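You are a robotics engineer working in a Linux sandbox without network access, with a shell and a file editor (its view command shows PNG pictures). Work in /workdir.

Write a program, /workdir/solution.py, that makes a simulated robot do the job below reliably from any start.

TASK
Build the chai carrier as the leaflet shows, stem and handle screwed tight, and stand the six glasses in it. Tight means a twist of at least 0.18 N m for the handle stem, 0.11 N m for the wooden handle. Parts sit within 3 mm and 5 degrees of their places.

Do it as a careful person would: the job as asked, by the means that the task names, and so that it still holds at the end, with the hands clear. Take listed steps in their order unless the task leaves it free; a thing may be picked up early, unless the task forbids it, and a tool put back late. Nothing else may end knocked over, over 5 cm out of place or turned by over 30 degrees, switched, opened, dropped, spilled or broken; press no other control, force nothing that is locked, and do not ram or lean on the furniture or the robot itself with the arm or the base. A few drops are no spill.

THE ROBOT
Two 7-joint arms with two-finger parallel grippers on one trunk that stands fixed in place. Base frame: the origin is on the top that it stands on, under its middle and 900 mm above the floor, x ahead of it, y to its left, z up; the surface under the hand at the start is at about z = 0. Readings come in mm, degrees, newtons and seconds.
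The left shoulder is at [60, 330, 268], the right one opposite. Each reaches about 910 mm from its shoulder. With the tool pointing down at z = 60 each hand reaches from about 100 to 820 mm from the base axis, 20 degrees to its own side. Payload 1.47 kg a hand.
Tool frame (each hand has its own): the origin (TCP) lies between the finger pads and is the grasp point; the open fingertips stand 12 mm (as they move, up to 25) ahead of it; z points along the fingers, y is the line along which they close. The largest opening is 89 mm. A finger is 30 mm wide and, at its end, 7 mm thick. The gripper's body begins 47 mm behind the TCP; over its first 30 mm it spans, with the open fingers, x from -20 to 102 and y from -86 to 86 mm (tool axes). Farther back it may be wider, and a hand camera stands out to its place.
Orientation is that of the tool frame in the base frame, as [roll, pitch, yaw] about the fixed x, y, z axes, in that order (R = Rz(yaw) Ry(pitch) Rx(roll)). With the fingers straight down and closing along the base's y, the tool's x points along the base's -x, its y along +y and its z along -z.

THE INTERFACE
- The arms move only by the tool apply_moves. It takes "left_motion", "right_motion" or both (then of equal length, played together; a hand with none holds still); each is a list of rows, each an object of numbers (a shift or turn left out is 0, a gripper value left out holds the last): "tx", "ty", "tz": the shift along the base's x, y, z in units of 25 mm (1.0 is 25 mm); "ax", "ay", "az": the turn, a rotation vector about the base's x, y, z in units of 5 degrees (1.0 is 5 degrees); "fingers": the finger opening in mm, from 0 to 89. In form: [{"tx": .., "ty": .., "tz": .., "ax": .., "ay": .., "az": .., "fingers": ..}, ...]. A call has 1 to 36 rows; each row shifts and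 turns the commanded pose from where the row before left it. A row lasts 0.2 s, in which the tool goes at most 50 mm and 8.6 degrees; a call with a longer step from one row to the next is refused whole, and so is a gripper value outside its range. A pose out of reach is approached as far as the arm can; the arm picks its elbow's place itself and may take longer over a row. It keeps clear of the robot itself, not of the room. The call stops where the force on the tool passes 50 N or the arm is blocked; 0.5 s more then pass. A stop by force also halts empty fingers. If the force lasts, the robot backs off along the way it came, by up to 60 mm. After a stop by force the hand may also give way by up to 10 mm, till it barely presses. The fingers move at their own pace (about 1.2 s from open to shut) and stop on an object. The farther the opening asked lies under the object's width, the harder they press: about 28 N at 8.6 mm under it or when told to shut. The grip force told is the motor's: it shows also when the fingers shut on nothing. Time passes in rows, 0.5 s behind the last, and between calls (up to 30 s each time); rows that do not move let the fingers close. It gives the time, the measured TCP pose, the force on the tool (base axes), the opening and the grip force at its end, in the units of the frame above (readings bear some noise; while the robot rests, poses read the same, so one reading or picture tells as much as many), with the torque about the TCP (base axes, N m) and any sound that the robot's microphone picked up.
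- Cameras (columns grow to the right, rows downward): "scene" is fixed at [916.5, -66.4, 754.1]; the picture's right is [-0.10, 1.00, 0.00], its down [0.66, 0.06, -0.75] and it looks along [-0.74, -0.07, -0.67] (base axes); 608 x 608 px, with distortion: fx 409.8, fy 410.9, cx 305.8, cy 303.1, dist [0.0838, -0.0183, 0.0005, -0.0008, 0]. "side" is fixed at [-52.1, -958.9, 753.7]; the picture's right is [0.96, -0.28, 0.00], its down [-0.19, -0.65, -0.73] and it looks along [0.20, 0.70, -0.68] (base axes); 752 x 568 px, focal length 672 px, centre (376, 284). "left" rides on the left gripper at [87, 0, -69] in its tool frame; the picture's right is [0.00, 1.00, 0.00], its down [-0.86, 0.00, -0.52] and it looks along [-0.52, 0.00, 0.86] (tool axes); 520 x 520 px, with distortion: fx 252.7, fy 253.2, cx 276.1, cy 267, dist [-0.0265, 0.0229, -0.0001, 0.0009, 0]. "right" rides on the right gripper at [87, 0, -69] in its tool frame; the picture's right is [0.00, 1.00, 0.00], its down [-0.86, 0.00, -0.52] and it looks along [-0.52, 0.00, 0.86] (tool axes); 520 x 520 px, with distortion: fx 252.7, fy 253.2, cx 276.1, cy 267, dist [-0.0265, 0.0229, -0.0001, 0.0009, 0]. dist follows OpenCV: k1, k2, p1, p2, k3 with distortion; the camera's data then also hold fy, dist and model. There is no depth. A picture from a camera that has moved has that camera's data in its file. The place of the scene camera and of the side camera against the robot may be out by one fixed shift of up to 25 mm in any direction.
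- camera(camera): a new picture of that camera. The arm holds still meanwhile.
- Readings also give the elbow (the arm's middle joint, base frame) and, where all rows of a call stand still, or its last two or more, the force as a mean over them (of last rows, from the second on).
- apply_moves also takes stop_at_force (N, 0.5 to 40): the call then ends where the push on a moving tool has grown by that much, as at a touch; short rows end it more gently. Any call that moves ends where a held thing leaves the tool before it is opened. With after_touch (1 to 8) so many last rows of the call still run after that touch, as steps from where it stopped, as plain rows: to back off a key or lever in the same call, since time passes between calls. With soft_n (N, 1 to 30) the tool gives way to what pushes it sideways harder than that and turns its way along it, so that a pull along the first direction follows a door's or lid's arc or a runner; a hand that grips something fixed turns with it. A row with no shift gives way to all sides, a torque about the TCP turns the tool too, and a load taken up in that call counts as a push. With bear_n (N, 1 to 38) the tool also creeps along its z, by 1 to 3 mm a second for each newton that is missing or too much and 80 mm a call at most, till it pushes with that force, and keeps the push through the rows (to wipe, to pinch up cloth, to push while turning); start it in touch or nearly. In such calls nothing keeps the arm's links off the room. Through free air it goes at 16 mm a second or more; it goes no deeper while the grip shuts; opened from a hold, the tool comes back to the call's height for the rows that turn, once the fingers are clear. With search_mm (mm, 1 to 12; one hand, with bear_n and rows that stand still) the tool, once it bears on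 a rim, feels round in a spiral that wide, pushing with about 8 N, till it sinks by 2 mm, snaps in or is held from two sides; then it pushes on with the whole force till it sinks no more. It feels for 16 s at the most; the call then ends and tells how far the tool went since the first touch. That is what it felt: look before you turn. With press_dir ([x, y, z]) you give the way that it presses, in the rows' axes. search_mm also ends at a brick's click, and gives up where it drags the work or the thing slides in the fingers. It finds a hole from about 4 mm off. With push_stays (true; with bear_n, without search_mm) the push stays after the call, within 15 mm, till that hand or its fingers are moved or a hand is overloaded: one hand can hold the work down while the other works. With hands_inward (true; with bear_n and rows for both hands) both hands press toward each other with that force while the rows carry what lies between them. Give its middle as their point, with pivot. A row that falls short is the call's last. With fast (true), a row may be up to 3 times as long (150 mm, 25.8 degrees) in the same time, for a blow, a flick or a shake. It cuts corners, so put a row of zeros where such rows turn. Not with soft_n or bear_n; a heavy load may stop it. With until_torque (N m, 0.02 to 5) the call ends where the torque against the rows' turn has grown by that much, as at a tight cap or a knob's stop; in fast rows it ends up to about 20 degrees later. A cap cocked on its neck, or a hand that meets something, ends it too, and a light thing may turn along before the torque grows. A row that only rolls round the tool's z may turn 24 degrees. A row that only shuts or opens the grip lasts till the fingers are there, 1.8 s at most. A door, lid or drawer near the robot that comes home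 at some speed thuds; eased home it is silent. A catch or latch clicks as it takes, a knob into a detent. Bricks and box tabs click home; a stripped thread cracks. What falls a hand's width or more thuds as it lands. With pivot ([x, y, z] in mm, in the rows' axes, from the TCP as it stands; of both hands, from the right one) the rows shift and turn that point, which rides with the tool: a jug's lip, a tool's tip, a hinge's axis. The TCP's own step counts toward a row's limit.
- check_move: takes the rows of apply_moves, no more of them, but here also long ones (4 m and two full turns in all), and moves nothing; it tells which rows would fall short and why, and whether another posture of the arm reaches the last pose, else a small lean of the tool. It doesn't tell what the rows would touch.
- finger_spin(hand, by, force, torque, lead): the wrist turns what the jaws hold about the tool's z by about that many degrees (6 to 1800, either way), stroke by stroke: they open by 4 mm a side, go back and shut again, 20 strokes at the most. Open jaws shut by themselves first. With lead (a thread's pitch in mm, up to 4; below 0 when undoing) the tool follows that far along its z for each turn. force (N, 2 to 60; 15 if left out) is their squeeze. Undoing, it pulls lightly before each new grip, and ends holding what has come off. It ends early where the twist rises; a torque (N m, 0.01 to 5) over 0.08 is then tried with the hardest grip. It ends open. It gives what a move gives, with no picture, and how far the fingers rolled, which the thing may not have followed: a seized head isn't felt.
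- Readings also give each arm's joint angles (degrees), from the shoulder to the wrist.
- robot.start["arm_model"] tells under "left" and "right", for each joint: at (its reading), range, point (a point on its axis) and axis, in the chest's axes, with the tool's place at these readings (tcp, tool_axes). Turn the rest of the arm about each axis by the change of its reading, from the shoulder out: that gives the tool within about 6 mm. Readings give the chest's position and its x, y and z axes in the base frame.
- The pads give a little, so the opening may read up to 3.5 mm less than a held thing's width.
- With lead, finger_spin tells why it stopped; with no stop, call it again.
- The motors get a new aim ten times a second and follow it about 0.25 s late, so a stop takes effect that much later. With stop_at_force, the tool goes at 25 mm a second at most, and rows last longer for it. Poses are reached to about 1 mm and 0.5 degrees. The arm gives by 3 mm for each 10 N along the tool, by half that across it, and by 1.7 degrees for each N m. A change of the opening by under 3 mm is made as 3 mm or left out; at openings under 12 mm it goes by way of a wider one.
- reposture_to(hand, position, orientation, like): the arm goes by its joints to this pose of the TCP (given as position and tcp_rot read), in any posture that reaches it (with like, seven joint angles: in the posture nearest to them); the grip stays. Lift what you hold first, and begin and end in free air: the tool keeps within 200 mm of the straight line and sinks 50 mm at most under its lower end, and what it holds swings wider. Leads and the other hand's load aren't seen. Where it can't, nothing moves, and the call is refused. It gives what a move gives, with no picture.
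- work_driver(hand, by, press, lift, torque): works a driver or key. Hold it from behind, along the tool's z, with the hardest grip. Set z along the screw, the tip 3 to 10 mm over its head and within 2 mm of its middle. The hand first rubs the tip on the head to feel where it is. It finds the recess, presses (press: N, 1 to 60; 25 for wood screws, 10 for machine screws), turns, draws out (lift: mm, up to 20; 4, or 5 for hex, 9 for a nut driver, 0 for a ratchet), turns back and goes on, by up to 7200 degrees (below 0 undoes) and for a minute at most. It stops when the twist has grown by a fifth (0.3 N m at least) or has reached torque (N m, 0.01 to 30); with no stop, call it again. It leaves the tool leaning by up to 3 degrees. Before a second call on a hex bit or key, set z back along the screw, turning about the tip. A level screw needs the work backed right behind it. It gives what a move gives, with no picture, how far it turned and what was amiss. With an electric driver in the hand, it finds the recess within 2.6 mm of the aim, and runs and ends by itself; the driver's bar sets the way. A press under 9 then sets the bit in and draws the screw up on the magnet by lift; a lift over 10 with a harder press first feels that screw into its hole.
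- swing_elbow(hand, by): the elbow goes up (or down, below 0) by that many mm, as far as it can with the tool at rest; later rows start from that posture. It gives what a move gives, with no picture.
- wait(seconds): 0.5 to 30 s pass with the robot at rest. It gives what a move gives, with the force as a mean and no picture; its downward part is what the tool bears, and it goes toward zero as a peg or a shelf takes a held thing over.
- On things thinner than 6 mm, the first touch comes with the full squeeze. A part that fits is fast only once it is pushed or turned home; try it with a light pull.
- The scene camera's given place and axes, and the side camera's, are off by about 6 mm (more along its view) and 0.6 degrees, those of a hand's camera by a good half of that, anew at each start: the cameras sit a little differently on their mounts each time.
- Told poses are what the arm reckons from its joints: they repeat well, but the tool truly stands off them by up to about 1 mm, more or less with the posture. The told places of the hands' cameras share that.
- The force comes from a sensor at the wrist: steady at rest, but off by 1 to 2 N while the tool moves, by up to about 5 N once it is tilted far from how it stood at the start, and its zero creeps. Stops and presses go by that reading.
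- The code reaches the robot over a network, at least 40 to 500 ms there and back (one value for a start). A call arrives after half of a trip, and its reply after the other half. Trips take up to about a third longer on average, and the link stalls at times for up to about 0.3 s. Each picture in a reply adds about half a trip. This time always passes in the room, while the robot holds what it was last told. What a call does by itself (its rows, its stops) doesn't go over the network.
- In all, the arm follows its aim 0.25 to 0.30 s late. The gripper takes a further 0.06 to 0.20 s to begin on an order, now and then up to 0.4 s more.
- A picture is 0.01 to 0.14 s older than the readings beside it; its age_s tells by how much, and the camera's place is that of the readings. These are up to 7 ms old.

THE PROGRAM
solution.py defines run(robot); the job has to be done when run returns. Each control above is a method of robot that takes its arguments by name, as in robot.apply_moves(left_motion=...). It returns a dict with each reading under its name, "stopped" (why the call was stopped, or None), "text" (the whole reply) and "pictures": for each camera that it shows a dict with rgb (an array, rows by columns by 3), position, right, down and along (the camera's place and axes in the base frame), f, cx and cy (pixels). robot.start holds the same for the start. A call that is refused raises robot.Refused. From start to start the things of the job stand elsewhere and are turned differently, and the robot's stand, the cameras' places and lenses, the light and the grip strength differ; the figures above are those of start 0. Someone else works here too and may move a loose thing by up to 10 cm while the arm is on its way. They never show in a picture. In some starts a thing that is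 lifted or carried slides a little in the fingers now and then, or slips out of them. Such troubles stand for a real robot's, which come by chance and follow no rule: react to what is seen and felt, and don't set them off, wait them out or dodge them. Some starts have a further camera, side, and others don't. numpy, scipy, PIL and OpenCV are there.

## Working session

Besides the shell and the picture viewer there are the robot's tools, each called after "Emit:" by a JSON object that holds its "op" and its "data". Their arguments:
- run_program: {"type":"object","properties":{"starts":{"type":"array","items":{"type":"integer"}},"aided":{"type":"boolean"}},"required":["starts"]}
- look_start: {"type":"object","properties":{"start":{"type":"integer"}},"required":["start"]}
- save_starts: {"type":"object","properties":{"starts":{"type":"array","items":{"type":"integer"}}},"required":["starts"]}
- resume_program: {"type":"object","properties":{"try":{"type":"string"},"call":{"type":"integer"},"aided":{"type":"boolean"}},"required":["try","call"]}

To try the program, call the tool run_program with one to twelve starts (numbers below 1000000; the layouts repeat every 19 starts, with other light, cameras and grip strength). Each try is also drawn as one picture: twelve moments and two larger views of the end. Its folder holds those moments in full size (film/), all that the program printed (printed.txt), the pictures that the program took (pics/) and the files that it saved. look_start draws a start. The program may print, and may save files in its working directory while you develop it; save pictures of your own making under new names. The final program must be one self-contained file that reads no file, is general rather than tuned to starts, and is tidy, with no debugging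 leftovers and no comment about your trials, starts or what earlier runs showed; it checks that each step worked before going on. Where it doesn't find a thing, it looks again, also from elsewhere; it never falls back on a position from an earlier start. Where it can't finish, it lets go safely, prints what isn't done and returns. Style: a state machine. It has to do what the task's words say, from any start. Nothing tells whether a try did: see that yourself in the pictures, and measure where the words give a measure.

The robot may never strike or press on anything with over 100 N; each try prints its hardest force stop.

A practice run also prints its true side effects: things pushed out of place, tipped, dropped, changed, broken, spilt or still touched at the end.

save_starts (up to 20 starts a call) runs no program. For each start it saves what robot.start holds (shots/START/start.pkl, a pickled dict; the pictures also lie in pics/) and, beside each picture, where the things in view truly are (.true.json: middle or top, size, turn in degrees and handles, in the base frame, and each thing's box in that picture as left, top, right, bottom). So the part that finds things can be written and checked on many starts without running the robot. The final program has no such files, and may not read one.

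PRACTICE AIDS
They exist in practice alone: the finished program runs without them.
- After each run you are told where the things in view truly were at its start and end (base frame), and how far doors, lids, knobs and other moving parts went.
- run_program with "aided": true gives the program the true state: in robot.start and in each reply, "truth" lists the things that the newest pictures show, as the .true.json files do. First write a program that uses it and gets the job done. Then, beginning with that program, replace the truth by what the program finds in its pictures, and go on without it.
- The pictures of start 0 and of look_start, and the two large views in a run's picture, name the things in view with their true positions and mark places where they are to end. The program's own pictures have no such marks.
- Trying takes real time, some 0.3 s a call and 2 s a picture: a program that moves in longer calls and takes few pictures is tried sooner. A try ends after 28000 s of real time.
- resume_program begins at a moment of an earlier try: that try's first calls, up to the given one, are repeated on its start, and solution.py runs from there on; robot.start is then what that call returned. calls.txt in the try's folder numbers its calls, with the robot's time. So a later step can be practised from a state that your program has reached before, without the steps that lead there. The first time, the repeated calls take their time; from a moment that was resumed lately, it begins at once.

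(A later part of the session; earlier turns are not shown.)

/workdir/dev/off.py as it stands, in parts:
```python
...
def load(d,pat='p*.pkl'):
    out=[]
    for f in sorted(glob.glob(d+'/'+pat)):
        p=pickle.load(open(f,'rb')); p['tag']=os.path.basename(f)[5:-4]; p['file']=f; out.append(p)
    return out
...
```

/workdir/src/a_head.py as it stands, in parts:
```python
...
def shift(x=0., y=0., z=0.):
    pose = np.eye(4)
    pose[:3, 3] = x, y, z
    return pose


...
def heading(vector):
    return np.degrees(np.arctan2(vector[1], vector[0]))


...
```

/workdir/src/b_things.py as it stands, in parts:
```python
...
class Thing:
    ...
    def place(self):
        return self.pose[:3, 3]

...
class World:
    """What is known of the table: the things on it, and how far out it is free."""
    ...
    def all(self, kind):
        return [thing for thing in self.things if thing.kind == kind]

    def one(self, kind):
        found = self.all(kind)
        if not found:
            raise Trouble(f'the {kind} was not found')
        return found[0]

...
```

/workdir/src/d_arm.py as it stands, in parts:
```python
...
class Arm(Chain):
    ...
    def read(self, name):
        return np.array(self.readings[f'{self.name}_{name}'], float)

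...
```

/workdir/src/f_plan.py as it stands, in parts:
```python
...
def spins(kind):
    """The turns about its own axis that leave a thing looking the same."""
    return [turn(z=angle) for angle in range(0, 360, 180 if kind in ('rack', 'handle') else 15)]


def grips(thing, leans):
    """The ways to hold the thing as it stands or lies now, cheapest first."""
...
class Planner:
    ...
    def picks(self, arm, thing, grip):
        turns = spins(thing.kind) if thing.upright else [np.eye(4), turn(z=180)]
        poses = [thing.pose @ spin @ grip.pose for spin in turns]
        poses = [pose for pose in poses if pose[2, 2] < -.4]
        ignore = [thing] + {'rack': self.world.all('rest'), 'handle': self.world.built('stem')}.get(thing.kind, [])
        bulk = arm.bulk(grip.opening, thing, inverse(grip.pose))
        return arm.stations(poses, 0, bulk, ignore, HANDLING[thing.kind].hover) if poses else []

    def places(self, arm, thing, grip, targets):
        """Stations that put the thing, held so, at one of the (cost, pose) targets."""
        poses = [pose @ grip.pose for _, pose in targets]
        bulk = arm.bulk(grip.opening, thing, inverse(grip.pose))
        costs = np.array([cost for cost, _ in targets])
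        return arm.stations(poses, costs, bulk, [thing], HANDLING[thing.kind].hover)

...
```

View /tmp/m.png

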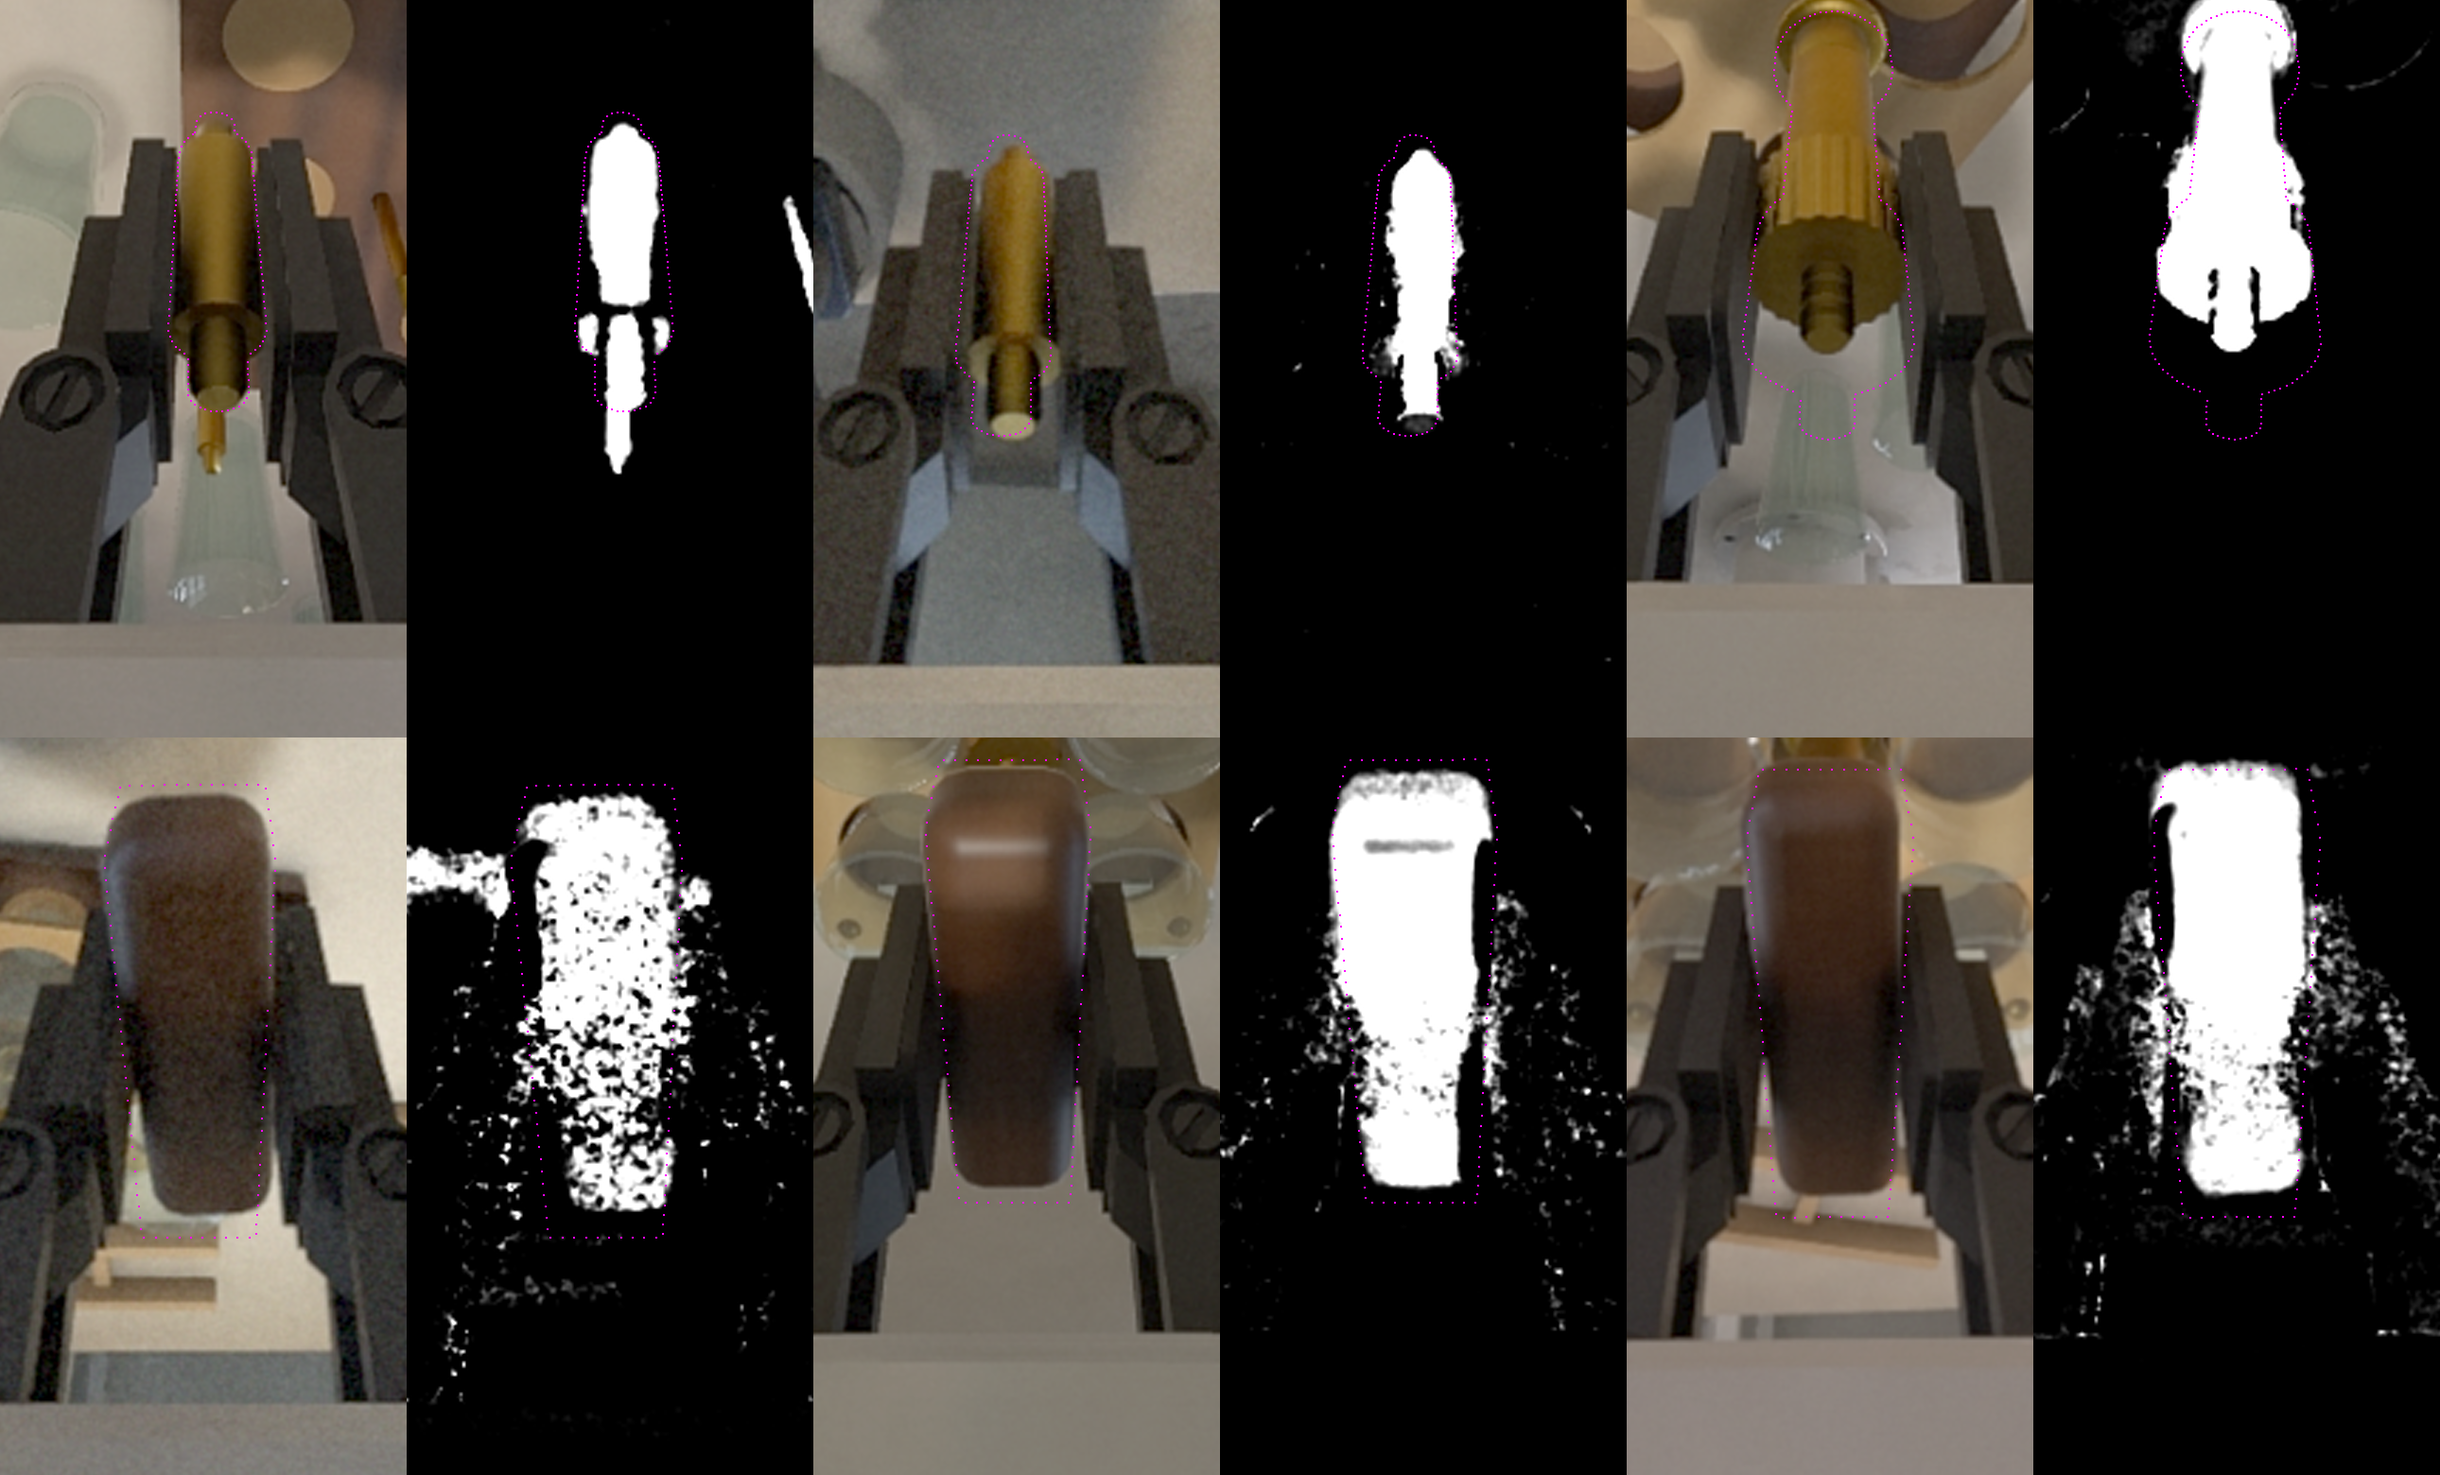

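```bash
cd /workdir && for d in runs/023_*; do awk -v d=${d#runs/023_} '/ grasp /{k=$3; sub(/\[.*/,"",k)} /inserted off/{ if ($0 !~ /off \[-?0\. +-?0\.\]/ && $0 !~ /off \[ ?-?0\. +-?0\.\]/) print d,k,$0; n[k]++} END{for(k in n) printf "%s:%d ",k,n[k]; print ""}' $d/log.txt | cut -c1-120; done; grep -h "shows pillar" runs/023_*/log.txt | grep False | cut -c1-130; grep -h "shows pillar" runs/023_*/log.txt | grep True | awk '{for(i=1;i<NF;i++) if($i=="score") printf "%s ",$(i+1)}'; echo;  grep -h "shows rack" runs/023_*/log.txt | cut -c1-150; grep -h "lowered" runs/023_*/log.txt | awk '{printf "%s ",$3}'
```

```text
pillar:4 rack:1 
pillar:4 rack:2 stem:1 
pillar:4 rack:2 stem:1 
pillar:4 rack:2 
pillar:5 
start3 pillar   92.4   inserted off [1.  0.6] F [ 2.5 -1.2  2.5] T [-0.09, -0.06, 0.01]
start3 stem  313.2   inserted off [-0.6 -1. ] F [ 0.2 -0.1 -1. ] T [0.01, 0.02, 0.0]
pillar:4 rack:2 stem:1 
start4 stem  299.7   inserted off [-0.6 -1. ] F [ 0.3  0.  -1.4] T [-0.05, -0.04, 0.0]
pillar:4 rack:2 stem:1 
start5 pillar  182.4   inserted off [-0.9 -0.7] F [-0.7  0.   0. ] T [-0.01, 0.0, 0.0]
start5 stem  307.3   inserted off [-0.7 -1. ] F [ 0.   0.1 -0.6] T [-0.02, 0.01, -0.01]
pillar:4 rack:2 stem:1 
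pillar:4 handle:1 rack:2 stem:1 
start7 handle  579.7   inserted off [-0.   1.2] F [-0.1  2.3  2.1] T [0.05, -0.01, -0.01]
pillar:4 handle:1 rack:2 stem:1 
start8 stem  355.6   inserted off [-0.9 -0.8] F [ 0.7  1.2 -1.9] T [-0.22, 0.01, 0.0]
start8 handle  653.0   inserted off [0.  1.2] F [ 0.   0.4 -0.9] T [-0.07, 0.01, 0.0]
pillar:4 handle:1 rack:2 stem:1 
pillar:4 rack:2 stem:1 
 122.6   shows pillar[ 319. -366.   36.] False score 0.46 [ 0.4 -1.3  0. ] true-est [ 0.8 -0.7 -0. ] yaw 101.0 est 151.3 tilt 0
 178.8   shows pillar[ 176. -370.   36.] False score 0.33 [ 0.6 -1.  -0. ] true-est [ 0.5 -1.1 -0. ] yaw -174.0 est 151.0 tilt 0
 182.7   shows pillar[ 126. -200.   36.] False score 0.31 [-0.5  1.  -0. ] true-est [ 0.3 -0.2 -0. ] yaw -83.0 est -106.1 tilt 0
 157.3   shows pillar[195.  10.  36.] False score 0.30 [ 0.7 -0.2 -0. ] true-est [ 0.5  0.7 -0. ] yaw 165.0 est -167.3 tilt 0
 187.2   shows pillar[ 186. -225.   36.] False score 0.29 [0.8 0.  0. ] true-est [ 0.6  0.1 -0. ] yaw -105.0 est -137.3 tilt 0
0.53 0.50 0.45 0.39 0.47 0.51 0.34 0.35 0.44 0.34 0.40 0.38 0.39 0.39 0.39 0.54 0.35 0.49 0.56 0.38 0.44 0.50 0.35 0.44 0.52 0.56 0.37 0.48 0.44 0.46 0.47 0.37 0.37 0.36 0.34 0.38 0.48 0.41 0.34 0.35 0.38 0.42 
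 225.8   shows rack[219. -38.  59.] True score 0.52 [ 0.3 -0.1  0.3] true-est [-0.5  1.7 -0. ] yaw 177.0 est 177.3 tilt 0
 213.7   shows rack[ 247. -250.   59.] True score 0.53 [ 0.1 -0.  -0. ] true-est [-0.7 -0.8 -0. ] yaw 91.0 est -89.2 tilt 0
 210.0   shows rack[ 259. -206.   59.] True score 0.64 [0.1 0.3 0.3] true-est [ 0.9 -0.4 -0. ] yaw 91.0 est -88.9 tilt 0
 208.0   shows rack[271.  -1.  59.] True score 0.53 [0.1 0.3 0.3] true-est [1.4 0.6 0. ] yaw -90.0 est -90.2 tilt 0
 214.4   shows rack[199. -83.  59.] True score 0.59 [0.  0.3 0.7] true-est [ 0.8 -0.9 -0. ] yaw 89.0 est -91.1 tilt 0
 220.9   shows rack[222. -54.  59.] True score 0.58 [ 0.1 -0.   0.2] true-est [-0.5 -0.9 -0. ] yaw -7.0 est 173.4 tilt 0
 221.1   shows rack[ 262. -110.   59.] True score 0.58 [ 0.   0.  -0.1] true-est [ 1.   0.1 -0. ] yaw 88.0 est -92.4 tilt 0
 212.5   shows rack[ 302. -206.   59.] True score 0.60 [0.1 0.1 0.1] true-est [ 0.2  1.2 -0. ] yaw 90.0 est -89.8 tilt 0
 254.2   shows rack[ 262. -195.   59.] True score 0.62 [-0.   0.   0.2] true-est [-0.3 -0.7 -0. ] yaw 89.0 est -90.8 tilt 0
 313.5   shows rack[ 295. -250.   59.] True score 0.58 [ 0.  -0.   0.1] true-est [-0.5 -0.9 -0. ] yaw 20.0 est -160.1 tilt 0
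0.5 0.8 0.9 0.3 0.4 0.1 0.0 0.0 -0.2 0.5 0.2 1.1 0.6 0.4 -0.3 0.2 -0.1 0.9 0.3 0.6 0.6 0.1 0.2 -0.3 1.2 0.1 0.1 0.3 0.3 0.1 0.3 -0.0 -0.1 0.1 -0.4 -0.3 -0.0 0.9 1.0 0.1 0.2 0.2 0.1 0.3 0.4 0.8 8.4 0.0 -0.1 0.2 -0.3 0.4 2.1 1.1 0.1 0.4 0.3 0.1 0.1 0.0 1.6 0.2 0.3 -0.0 0.3 -0.0 -0.2 -0.2 1.9 -0.1 0.5 0.6 0.6 0.5 0.3 0.1 0.8 -0.1 0.3 2.1 0.4 -0.1 0.6 
```

```bash
cd /workdir && cat >> dev/off.py <<'E'
class Stub: pass
def rebuild(f,start=None):
    """World, arms and planner as they were at a logged picture."""
    p=pickle.load(open(glob.glob('/workdir/runs/'+f+'*.pkl')[0],'rb')); w=World()
    for k,pose,seat in p['world']:
        t=Thing(k,pose); t.seat=seat; t.tight=True; w.things.append(t)
    w.edge=max(t.place[0] for t in w.all('board'))+25
    return (w,)+stubs(w)+(p,)
def stubs(w,s=0):
    r=Stub(); r.start=pickle.load(open(f'/workdir/shots/{s}/start.pkl','rb')); rd=dict(r.start)
    arms=[Arm(r,n,rd,w) for n in('right','left')]; arms[0].other,arms[1].other=arms[1],arms[0]
    for a in arms: rd[a.name+'_joint angles']=a.PARK
    return arms,Planner(w,arms)
E
grep -h -B6 "set_aside handle" runs/023_start{1,4,5,6}/log.txt | grep picture; cat > /tmp/t.py <<'E'
exec(open('/workdir/dev/off.py').read())
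for f in sys.argv[1:]:
    w,arms,P,p=rebuild(f); h=w.one('handle'); b=w.one('base'); g=grips(h,(0,))[0]
    print(f,h.place,heading(h.pose[:,0]),b.place,heading(b.pose[:,0]),w.edge)
    for a in arms:
        print(' ',a.name,'picks',[(round(s.cost),s.posture) for s in P.picks(a,h,g)],'places',[(round(s.cost),s.posture) for s in P.places(a,h,g,[(0,b.pose@shift(z=140)@sp) for sp in spins('handle')])])
E
```

```text
 530.0   picture 50 confirm
 541.5   picture 51 confirm
 556.5   picture 53 confirm
 607.0   picture 56 confirm
```

```bash
cd /workdir && python /tmp/t.py 023_start1/p050 023_start4/p051 023_start5/p053 023_start6/p056; python - <<'E'
import json,glob,numpy as np,collections
S=collections.defaultdict(list)
for f in glob.glob('/workdir/shots/*/pics/*.true.json'):
    d=json.load(open(f)); T=d if isinstance(d,list) else d.get('things') or d.get('truth')
    for t in T: S[t['name']].append((f.split('/')[3],t))
for n,v in S.items():
    if n not in('carrier base','glass rack','brass pillar','chai glass','handle stem','wooden handle'):
        c=np.array([t['centre'] for _,t in v]); print(n,len(v),'x',c[:,0].min(),c[:,0].max(),'y',c[:,1].min(),c[:,1].max(),v[0][1].get('size'),c[0],v[0][1].get('yaw'))
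E
```

```text
023_start1/p050 [ 429.5 -353.3   16. ] -0.9276974008863472 [216.1 -41.1  -0. ] -8.626345687350122 454.5121746545731
  right picks [] places [(12, array([ 60.9, -27.9,   0.6, 142.9,   0.3,  65. ,  69.9])), (13, array([  63.8,  -27.9,   -1.9,  142.9,   -1. ,   65. , -108.9]))]
  left picks [] places [(12, array([ 67. , -12.7,   0.1, 130.1,   0. ,  62.7,  58.5])), (14, array([  66.6,  -12.7,    0.5,  130.1,    0.1,   62.7, -121.6]))]
023_start4/p051 [ 429.9 -451.4   16. ] 0.002493056486590171 [201.1 -85.5   0. ] 88.539706475752 454.8719593359145
  right picks [(28, array([-17.7, -15.3,  -0.4, 132.5,  -0.1,  62.8, 161.9]))] places [(12, array([ 61.5, -38.3,  -1.3, 149.8,  -0.9,  68.5, -27.7])), (16, array([ 46.4, -39.2,  11.5, 149.7,   7.7,  69.1, 144. ]))]
  left picks [] places [(12, array([ 71.2,  -5.8,  -0. , 123. ,   0. ,  62.8, -20.2])), (15, array([ 70. ,  -5.8,   1.2, 123. ,   0.1,  62.7, 159.6]))]
023_start5/p053 [ 429.  -350.9   16. ] -2.159095756668183 [221.6 -56.1  -0. ] 173.541973838071 454.03278756544995
  right picks [] places [(12, array([ 59. , -30.1,   0.4, 144.5,   0.2,  65.6,  65.7])), (13, array([  61.9,  -30.2,   -2.1,  144.5,   -1.2,   65.6, -113. ]))]
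  left picks [] places [(12, array([ 67.1,  -9.6,   0.2, 127. ,   0. ,  62.6,  60.8])), (14, array([  66.3,   -9.6,    0.9,  127. ,    0.2,   62.6, -119.3]))]
023_start6/p056 [ 426.6 -452.6   16. ] -1.720352461904529 [ 265.2 -108.7    0. ] 87.38458271096997 451.59062012435317
  right picks [(29, array([-18.3, -15.9,  -0.1, 133. ,  -0. ,  62.9, 163.3]))] places [(11, array([ 45.4, -33.8,   1.5, 147. ,   0.9,  66.8, -41.1])), (15, array([ 35.8, -34.3,   9.8, 147. ,   6. ,  67.1, 134.2]))]
  left picks [] places [(12, array([ 64.9,   2.8,   0. , 113.3,   0. ,  63.9, -27.7])), (15, array([ 68. ,   2.8,  -3.1, 113.4,   0.2,  63.9, 152.2]))]
leaflet 72 x 529.0 610.0 y -106.0 226.0 [420.0, 193.0, 265.0] [596. 152. 133.] -85.0
parts board 32 x 429.0 429.0 y -470.0 -270.0 [230.0, 50.0, 23.0] [ 429. -270.   12.] -90.0
watering can 28 x 600.0 650.0 y -470.0 -220.0 [329.0, 108.0, 209.0] [ 650. -220.  105.] 160.0
plate rest 8 x 144.0 236.0 y -587.0 -521.0 [90.0, 180.0, 20.0] [ 144. -587.   10.] -60.0
spray bottle trigger 8 x 767.0 767.0 y 6.0 6.0 None [767.   6. 225.] None
flask cup 4 x 760.0 760.0 y 100.0 100.0 [74.0, 72.0, 66.0] [760. 100. 241.] 90.0
```

```bash
cd /workdir && awk '$1>645 && $1<720' runs/023_start3/log.txt | grep " grasp \|follow glass" | cut -c1-150; awk '$1>649 && $1<657' runs/023_start3/moves.txt | cut -c1-130; awk '$1>820 && $1<905' runs/023_start1/log.txt | grep " grasp \|follow handle" | cut -c1-170;  awk '$1>833 && $1<841' runs/023_start1/moves.txt | cut -c1-130; grep -h "follow handle" runs/023_*/log.txt | cut -c8-150
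```

```text
 649.5   follow glass[360. 397.  42.] moved [ 0.2 -0.5] true-est [ 0.3 -1.2  0.5] yaw 49.0 est 17.8 tilt 0 score 0.47 seen 1.00
 655.4 TROUBLE in grasp : the fingers have no proper grip on the glass
 694.8 grasp glass[405. 361.  42.] plan(43,left,g15)
 704.9   follow glass[405. 361.  42.] moved [ 0.8 -1. ] true-est [-0.1 -1.   0.5] yaw 51.0 est -22.3 tilt 0 score 0.49 seen 1.00
 649.5 reposture_to left 0 {} [359.4 396.2 234.8] w 69.2 F [-0.4 -0.2  0.3] T [0.03, -0.07, -0.02] q [ -4.8 -24.6   0.6 138.7 -11.
 651.5 apply_moves left 6 {} [359.6 395.5 118.7] w 69.2 F [-0.5  0.3  0.2] T [-0.04, -0.08, -0.01] q [ -6.6 -14.    1.3 150.  -13.
 654.0 apply_moves left 9 {'stop_at_force': 7} [359.2 396.5  76.2] w 69.2 F [-0.1  0.1  0.3] T [-0.01, -0.03, 0.0] q [ -7.4  -7.7 
 655.4 apply_moves left 1 {} [359.2 396.5  76.3] w 48.4 F [-0.2  0.1  0.3] T [-0.01, -0.05, -0.01] q [ -7.4  -7.7   1.3 152.5 -15.
 828.0 grasp handle[307. 142.  16.] plan(18,right,g0)
 833.1   follow handle[307. 142.  16.] moved [ 1.3 -4.6] true-est [-0.3  3.7  0. ] yaw -87.0 est 90.6 tilt 0 score 0.39 seen 1.00
 839.7 TROUBLE in grasp : the fingers have no proper grip on the handle
 892.7 grasp handle[346. 213.  16.] plan(19,right,g0)
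 897.9   follow handle[346. 213.  16.] moved [ 1.6 -2.6] true-est [-0.7  3.3  0. ] yaw -86.0 est 92.2 tilt 0 score 0.46 seen 1.00
 833.1 reposture_to right 0 {} [306.9 142.2 229.5] w 44.1 F [-0.9  0.2  0.8] T [-0.05, -0.13, -0.01] q [ 59.9  11.9   2.7 102.   -
 835.8 apply_moves right 8 {} [308.4 137.2  73.5] w 44.1 F [-1.1  0.2  0.7] T [-0.03, -0.18, 0.0] q [ 58.8  22.9   3.5 114.2  -2. 
 838.2 apply_moves right 9 {'stop_at_force': 7} [308.  137.   30.3] w 44.1 F [-1.2  0.1  0.8] T [-0.04, -0.18, 0.0] q [ 58.7  27.9
 839.7 apply_moves right 1 {} [308.  137.   30.3] w 14.1 F [-1.1  0.1  0.4] T [-0.04, -0.16, 0.0] q [ 58.7  27.8   3.4 115.   -2.7
  follow handle[ 430. -353.   32.] moved [2.9 0.9] true-est [-3.4  0.4  0. ] yaw 0.0 est -0.2 tilt 0 score 0.49 seen 1.00
  follow handle[305. 150.  16.] moved [ 1.6 -1. ] true-est [-0.6  4.   0. ] yaw -87.0 est -90.6 tilt 0 score 0.41 seen 1.00
  follow handle[306. 149.  16.] moved [ 1.5 -3.8] true-est [-0.5  3.6  0. ] yaw -88.0 est 90.9 tilt 0 score 0.40 seen 1.00
  follow handle[307. 145.  16.] moved [ 1.3 -3.8] true-est [-0.3  3.7  0. ] yaw -87.0 est 91.7 tilt 0 score 0.39 seen 1.00
  follow handle[307. 142.  16.] moved [ 1.3 -4.6] true-est [-0.3  3.7  0. ] yaw -87.0 est 90.6 tilt 0 score 0.39 seen 1.00
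  follow handle[346. 213.  16.] moved [ 1.6 -2.6] true-est [-0.7  3.3  0. ] yaw -86.0 est 92.2 tilt 0 score 0.46 seen 1.00
  follow handle[ 430. -451.   32.] moved [-0.5  0.7] true-est [-1.4 -1.3  0. ] yaw 0.0 est -0.2 tilt 0 score 0.59 seen 1.00
  follow handle[395.  75.  16.] moved [-0.7 -0.7] true-est [1.7 1.7 0. ] yaw -120.0 est -119.9 tilt 0 score 0.59 seen 1.00
  follow handle[396.  78.  16.] moved [-1.1 -2.3] true-est [1.1 1.7 0. ] yaw -120.0 est 59.4 tilt 0 score 0.57 seen 1.00
  follow handle[396.  80.  16.] moved [-2.1 -4. ] true-est [1.9 2.2 0. ] yaw -120.0 est 59.2 tilt 0 score 0.55 seen 1.00
  follow handle[396.  80.  16.] moved [-2.2 -4.1] true-est [2.  2.3 0. ] yaw -119.0 est 60.0 tilt 0 score 0.56 seen 1.00
  follow handle[396.  80.  16.] moved [-2.1 -3.3] true-est [2. 2. 0.] yaw -120.0 est 59.6 tilt 0 score 0.56 seen 1.00
  follow handle[ 429. -351.   32.] moved [2.6 0.2] true-est [-2.6 -1.3  0. ] yaw 0.0 est -0.1 tilt 0 score 0.54 seen 1.00
  follow handle[335. 135.  16.] moved [ 0.7 -1.5] true-est [0.3 1.5 0. ] yaw -119.0 est -118.1 tilt 0 score 0.51 seen 1.00
  follow handle[336. 134.  16.] moved [-0.7 -2.3] true-est [0.2 1.3 0. ] yaw -121.0 est 60.0 tilt 0 score 0.53 seen 1.00
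  follow handle[335. 133.  16.] moved [-0.2 -1.2] true-est [0.7 1.2 0. ] yaw -120.0 est 60.0 tilt 0 score 0.53 seen 1.00
  follow handle[335. 132.  16.] moved [ 0. -1.] true-est [0.5 1.6 0. ] yaw -120.0 est 60.5 tilt 0 score 0.52 seen 1.00
  follow handle[336. 132.  16.] moved [ 0.7 -0.4] true-est [-0.1  2.   0. ] yaw -120.0 est 60.7 tilt 0 score 0.53 seen 1.00
  follow handle[ 425. -452.   32.] moved [0.2 0.7] true-est [-1.1 -1.3  0. ] yaw -1.0 est -0.8 tilt 0 score 0.61 seen 1.00
  follow handle[ 429. -553.   32.] moved [1.8 0.3] true-est [-1.6  1.   0. ] yaw 0.0 est -0.1 tilt 0 score 0.61 seen 1.00
  follow handle[ 431. -551.   32.] moved [1.  0.5] true-est [-2.8 -1.   0. ] yaw 0.0 est -0.0 tilt 0 score 0.59 seen 1.00
```

```bash
cd /workdir && ls && wc -l src/*.py dev/*.py && cat build.sh && cat src/a_head.py src/b_things.py
```

```text
build.sh
dev
pics
runs
shots
solution.py
src
start0
tools_truth.py
    65 src/a_head.py
   142 src/b_things.py
    92 src/c_body.py
   251 src/d_arm.py
   200 src/e_view.py
   150 src/f_plan.py
   196 src/g_eyes.py
   193 src/h_hands.py
   209 src/i_job.py
    54 dev/base.py
    53 dev/body.py
    17 dev/cam.py
    15 dev/e1.py
    25 dev/e10.py
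    13 dev/e11.py
    35 dev/e12.py
    36 dev/e13.py
    31 dev/e14.py
    26 dev/e15.py
    29 dev/e2.py
    27 dev/e3.py
    15 dev/e4.py
    33 dev/e5.py
    28 dev/e6.py
    29 dev/e7.py
     5 dev/e8.py
    12 dev/e9.py
    13 dev/f2.py
    15 dev/f3.py
    43 dev/feas.py
    60 dev/fit0.py
    22 dev/k1.py
    20 dev/k2.py
     8 dev/k3.py
    28 dev/k4.py
    44 dev/kin.py
    27 dev/layouts.py
    30 dev/meas.py
     9 dev/meas2.py
    43 dev/off.py
   210 dev/old_job.py
    26 dev/ov.py
     8 dev/sheet.py
    12 dev/v1.py
    10 dev/v10.py
    36 dev/v2.py
    12 dev/v3.py
    30 dev/v4.py
    13 dev/v5.py
    18 dev/v6.py
    25 dev/v7.py
    10 dev/v8.py
    11 dev/v9.py
    80 dev/x_log.py
    28 dev/x_oracle.py
    12 dev/x_res.py
    11 dev/x_time.py
    52 dev/x_truth.py
  2947 total
#!/bin/bash
# build.sh [extra dev files]: concatenates the parts into solution.py
cd /workdir; cat src/*.py "$@" > solution.py; python -m pyflakes solution.py 2>/dev/null; wc -l solution.py
"""Builds the chai carrier: pillars, rack, stem, six glasses, wooden handle.

Lengths are in mm, angles in degrees, poses are 4 x 4 matrices in the base frame.
"""
from collections import namedtuple

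import cv2
import numpy as np
from scipy.ndimage import gaussian_filter, map_coordinates
from scipy.sparse.csgraph import dijkstra
from scipy.spatial.transform import Rotation

UP = np.array([0., 0., 1.])


class Trouble(Exception):
    """A step did not work out; the state machine looks again and goes on."""


class Refusal(Trouble):
    """A move could not be begun."""


# ---------------------------------------------------------------- poses

def shift(x=0., y=0., z=0.):
    pose = np.eye(4)
    pose[:3, 3] = x, y, z
    return pose


def turn(x=0., y=0., z=0.):
    """The pose of a rotation vector."""
    pose = np.eye(4)
    pose[:3, :3] = Rotation.from_rotvec([x, y, z], degrees=True).as_matrix()
    return pose


def tool(yaw, lean=0.):
    """Fingers down; a positive lean raises the camera's side of the hand."""
    return turn(z=yaw) @ turn(y=lean + 180)


def inverse(pose):
    return np.linalg.inv(pose)


def apply(pose, points):
    """Maps points by one pose, or by each pose of a stack."""
    return points @ np.swapaxes(pose[..., :3, :3], -1, -2) + pose[..., None, :3, 3]


def heading(vector):
    return np.degrees(np.arctan2(vector[1], vector[0]))


def norm(vectors):
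    return np.linalg.norm(vectors, axis=-1)


def circle(count):
    angles = np.arange(count) * 2 * np.pi / count
    return np.c_[np.cos(angles), np.sin(angles), np.zeros(count)]


# ---------------------------------------------------------------- the things

# A shape is a list of pieces round its z axis, measured from its foot:
# (low, high, radius below, radius above, half length, half width, material).
SHAPES = {
    'base': [(0, 16, 0, 0, 130, 84, 'teak'), (16, 78, 4, 4, 0, 0, 'brass')],
    'rack': [(0, 6, 0, 0, 130, 84, 'pine')],
    'pillar': [(10, 50, 7, 7, 0, 0, 'brass'), (50, 60, 4, 4, 0, 0, 'brass'), (0, 10, 4, 4, 0, 0, 'brass')],
    'stem': [(0, 4, 13.5, 13.5, 0, 0, 'brass'), (4, 58, 8.5, 8.5, 0, 0, 'brass'), (58, 78, 12, 12, 0, 0, 'brass'),
             (78, 90, 3.5, 3.5, 0, 0, 'brass')],
    'handle': [(14, 32, 0, 0, 40, 10, 'teak'), (0, 14, 12, 12, 0, 0, 'brass')],
    'glass': [(0, 85, 20, 29, 0, 0, 'glass')],
    'rest': [(0, 20, 0, 0, 50, 98, None)],
    'board': [(0, 16, 0, 0, 32, 25, None)],
    'column': [(0, 14, 63, 63, 0, 0, None), (14, 270, 46, 46, 0, 0, None)],
    'mast': [(0, 70, 46, 46, 0, 0, None), (70, 112, 0, 0, 62, 26, None), (112, 800, 22, 22, 0, 0, None)],
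}
CORNERS = np.array([(x, y, 16.) for x in (-118, 118) for y in (-72, 72)])
PADS = np.array([(x, y, 16.) for x in (0, -78, 78) for y in (-44, 44)])
# Where the feet of the parts belong on the base, in the leaflet's order.
SEATS = {'pillar': CORNERS - 10 * UP, 'rack': [56 * UP], 'stem': [62 * UP], 'glass': PADS, 'handle': [140 * UP]}
TWISTS = {'stem': .18, 'handle': .11}  # N m that count as tight
BOARD = 16  # the top of the board that the pillars and the handle come on
LYING = {'pillar': (7, 30, 0), 'stem': (12.8, 45, 1.2), 'glass': (24.4, 42.5, -6)}  # height and place of the middle, dip


def lying(kind, place, direction):
    """The pose of a round thing that lies with its middle over the place, its axis this way and its x axis upward."""
    height, middle, dip = LYING[kind]
    return shift(place[0], place[1], height) @ turn(z=direction + 180) @ turn(y=-90 - dip) @ shift(z=-middle)


def rims(piece, count=24):
    """Points round the lower and the upper edge of a piece."""
    low, high, below, above, length, width, _ = piece
    ring = circle(count)
    box = np.clip(1.5 * ring, -1, 1) * (length, width, 0)
    return np.r_[box + below * ring + low * UP, box + above * ring + high * UP]


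class Thing:
    def __init__(self, kind, pose):
        self.kind, self.pose, self.pieces = kind, pose, SHAPES[kind]
        self.points = np.concatenate([rims(piece) for piece in self.pieces])
        self.seat = None  # its pose on the base, once it is built in
        self.turned, self.tight = 0., False  # for the parts that are screwed on

    @property
    def place(self):
        return self.pose[:3, 3]

    @property
    def middle(self):
        return self.place + self.pose[:3, 2] * self.points[:, 2].max() / 2

    @property
    def upright(self):
        return self.pose[2, 2] > .9

    def distance(self, points):
        """How far each point lies outside the thing."""
        x, y, z = np.moveaxis((points - self.place) @ self.pose[:3, :3], -1, 0)
        nearest = np.inf
        for low, high, below, above, length, width, _ in self.pieces:
            flat = box_distance(abs(x) - length, abs(y) - width) - np.interp(z, (low, high), (below, above))
            nearest = np.minimum(nearest, box_distance(flat, np.maximum(low - z, z - high)))
        return nearest


def box_distance(a, b):
    return np.hypot(np.maximum(a, 0), np.maximum(b, 0)) + np.minimum(np.maximum(a, b), 0)


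class World:
    """What is known of the table: the things on it, and how far out it is free."""

    AMPLE = 50

    def __init__(self):
        self.things = []
        self.edge = 400.

    def all(self, kind):
        return [thing for thing in self.things if thing.kind == kind]

    def one(self, kind):
        found = self.all(kind)
        if not found:
            raise Trouble(f'the {kind} was not found')
        return found[0]

    def loose(self, *kinds):
        return [thing for thing in self.things if thing.kind in kinds and thing.seat is None]

    def built(self, kind):
        return [thing for thing in self.all(kind) if thing.seat is not None]

    def open_seats(self, kind):
        """The poses on the base where a part of this kind is still wanted."""
        return [shift(*place) for place in SEATS[kind]
                if all(norm(place - thing.seat[:3, 3]) > 20 for thing in self.built(kind))]

    def due(self):
        """The kind of part that the leaflet asks for next, if any."""
        for kind in SEATS:
            if self.open_seats(kind) or kind in TWISTS and not self.one(kind).tight:
                return kind
        return None

    def carrier(self):
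        return [thing for thing in self.things if thing.kind == 'base' or thing.seat is not None]

    def top(self):
        """The plate of the carrier that shows from above."""
        return next((thing for thing in self.carrier() if thing.kind == 'rack'), self.one('base'))

    def move(self, thing, pose):
        thing.pose = pose
        if thing.kind == 'base':
            for part in self.things:
                if part.seat is not None:
                    part.pose = pose @ part.seat

    def room(self, centres, radii, ignore=()):
        """The least gap between each set of balls and the things."""
        gaps = np.full(centres.shape[:-1], 2. * self.AMPLE)
        low = centres[..., 2] - radii < 200 + self.AMPLE
        points, nearest = centres[low], gaps[low]
        for thing in self.things:
            if thing not in ignore:
                near = norm(points - thing.place) < norm(thing.points).max() + 2 * self.AMPLE
                nearest[near] = np.minimum(nearest[near], thing.distance(points[near]))
        gaps[low] = nearest
        return np.minimum((gaps - radii).min(-1), self.AMPLE)

    def margin(self, centres, radii):
        """The least gap to the part of the table behind the parts, where the leaflet and other things stand."""
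        x, z = centres[..., 0], centres[..., 2]
        gaps = np.minimum(box_distance(self.edge + 45 - x, z - 290), box_distance(self.edge + 20 - x, z - 45))
        return np.minimum((gaps - radii).min(-1), self.AMPLE)
```

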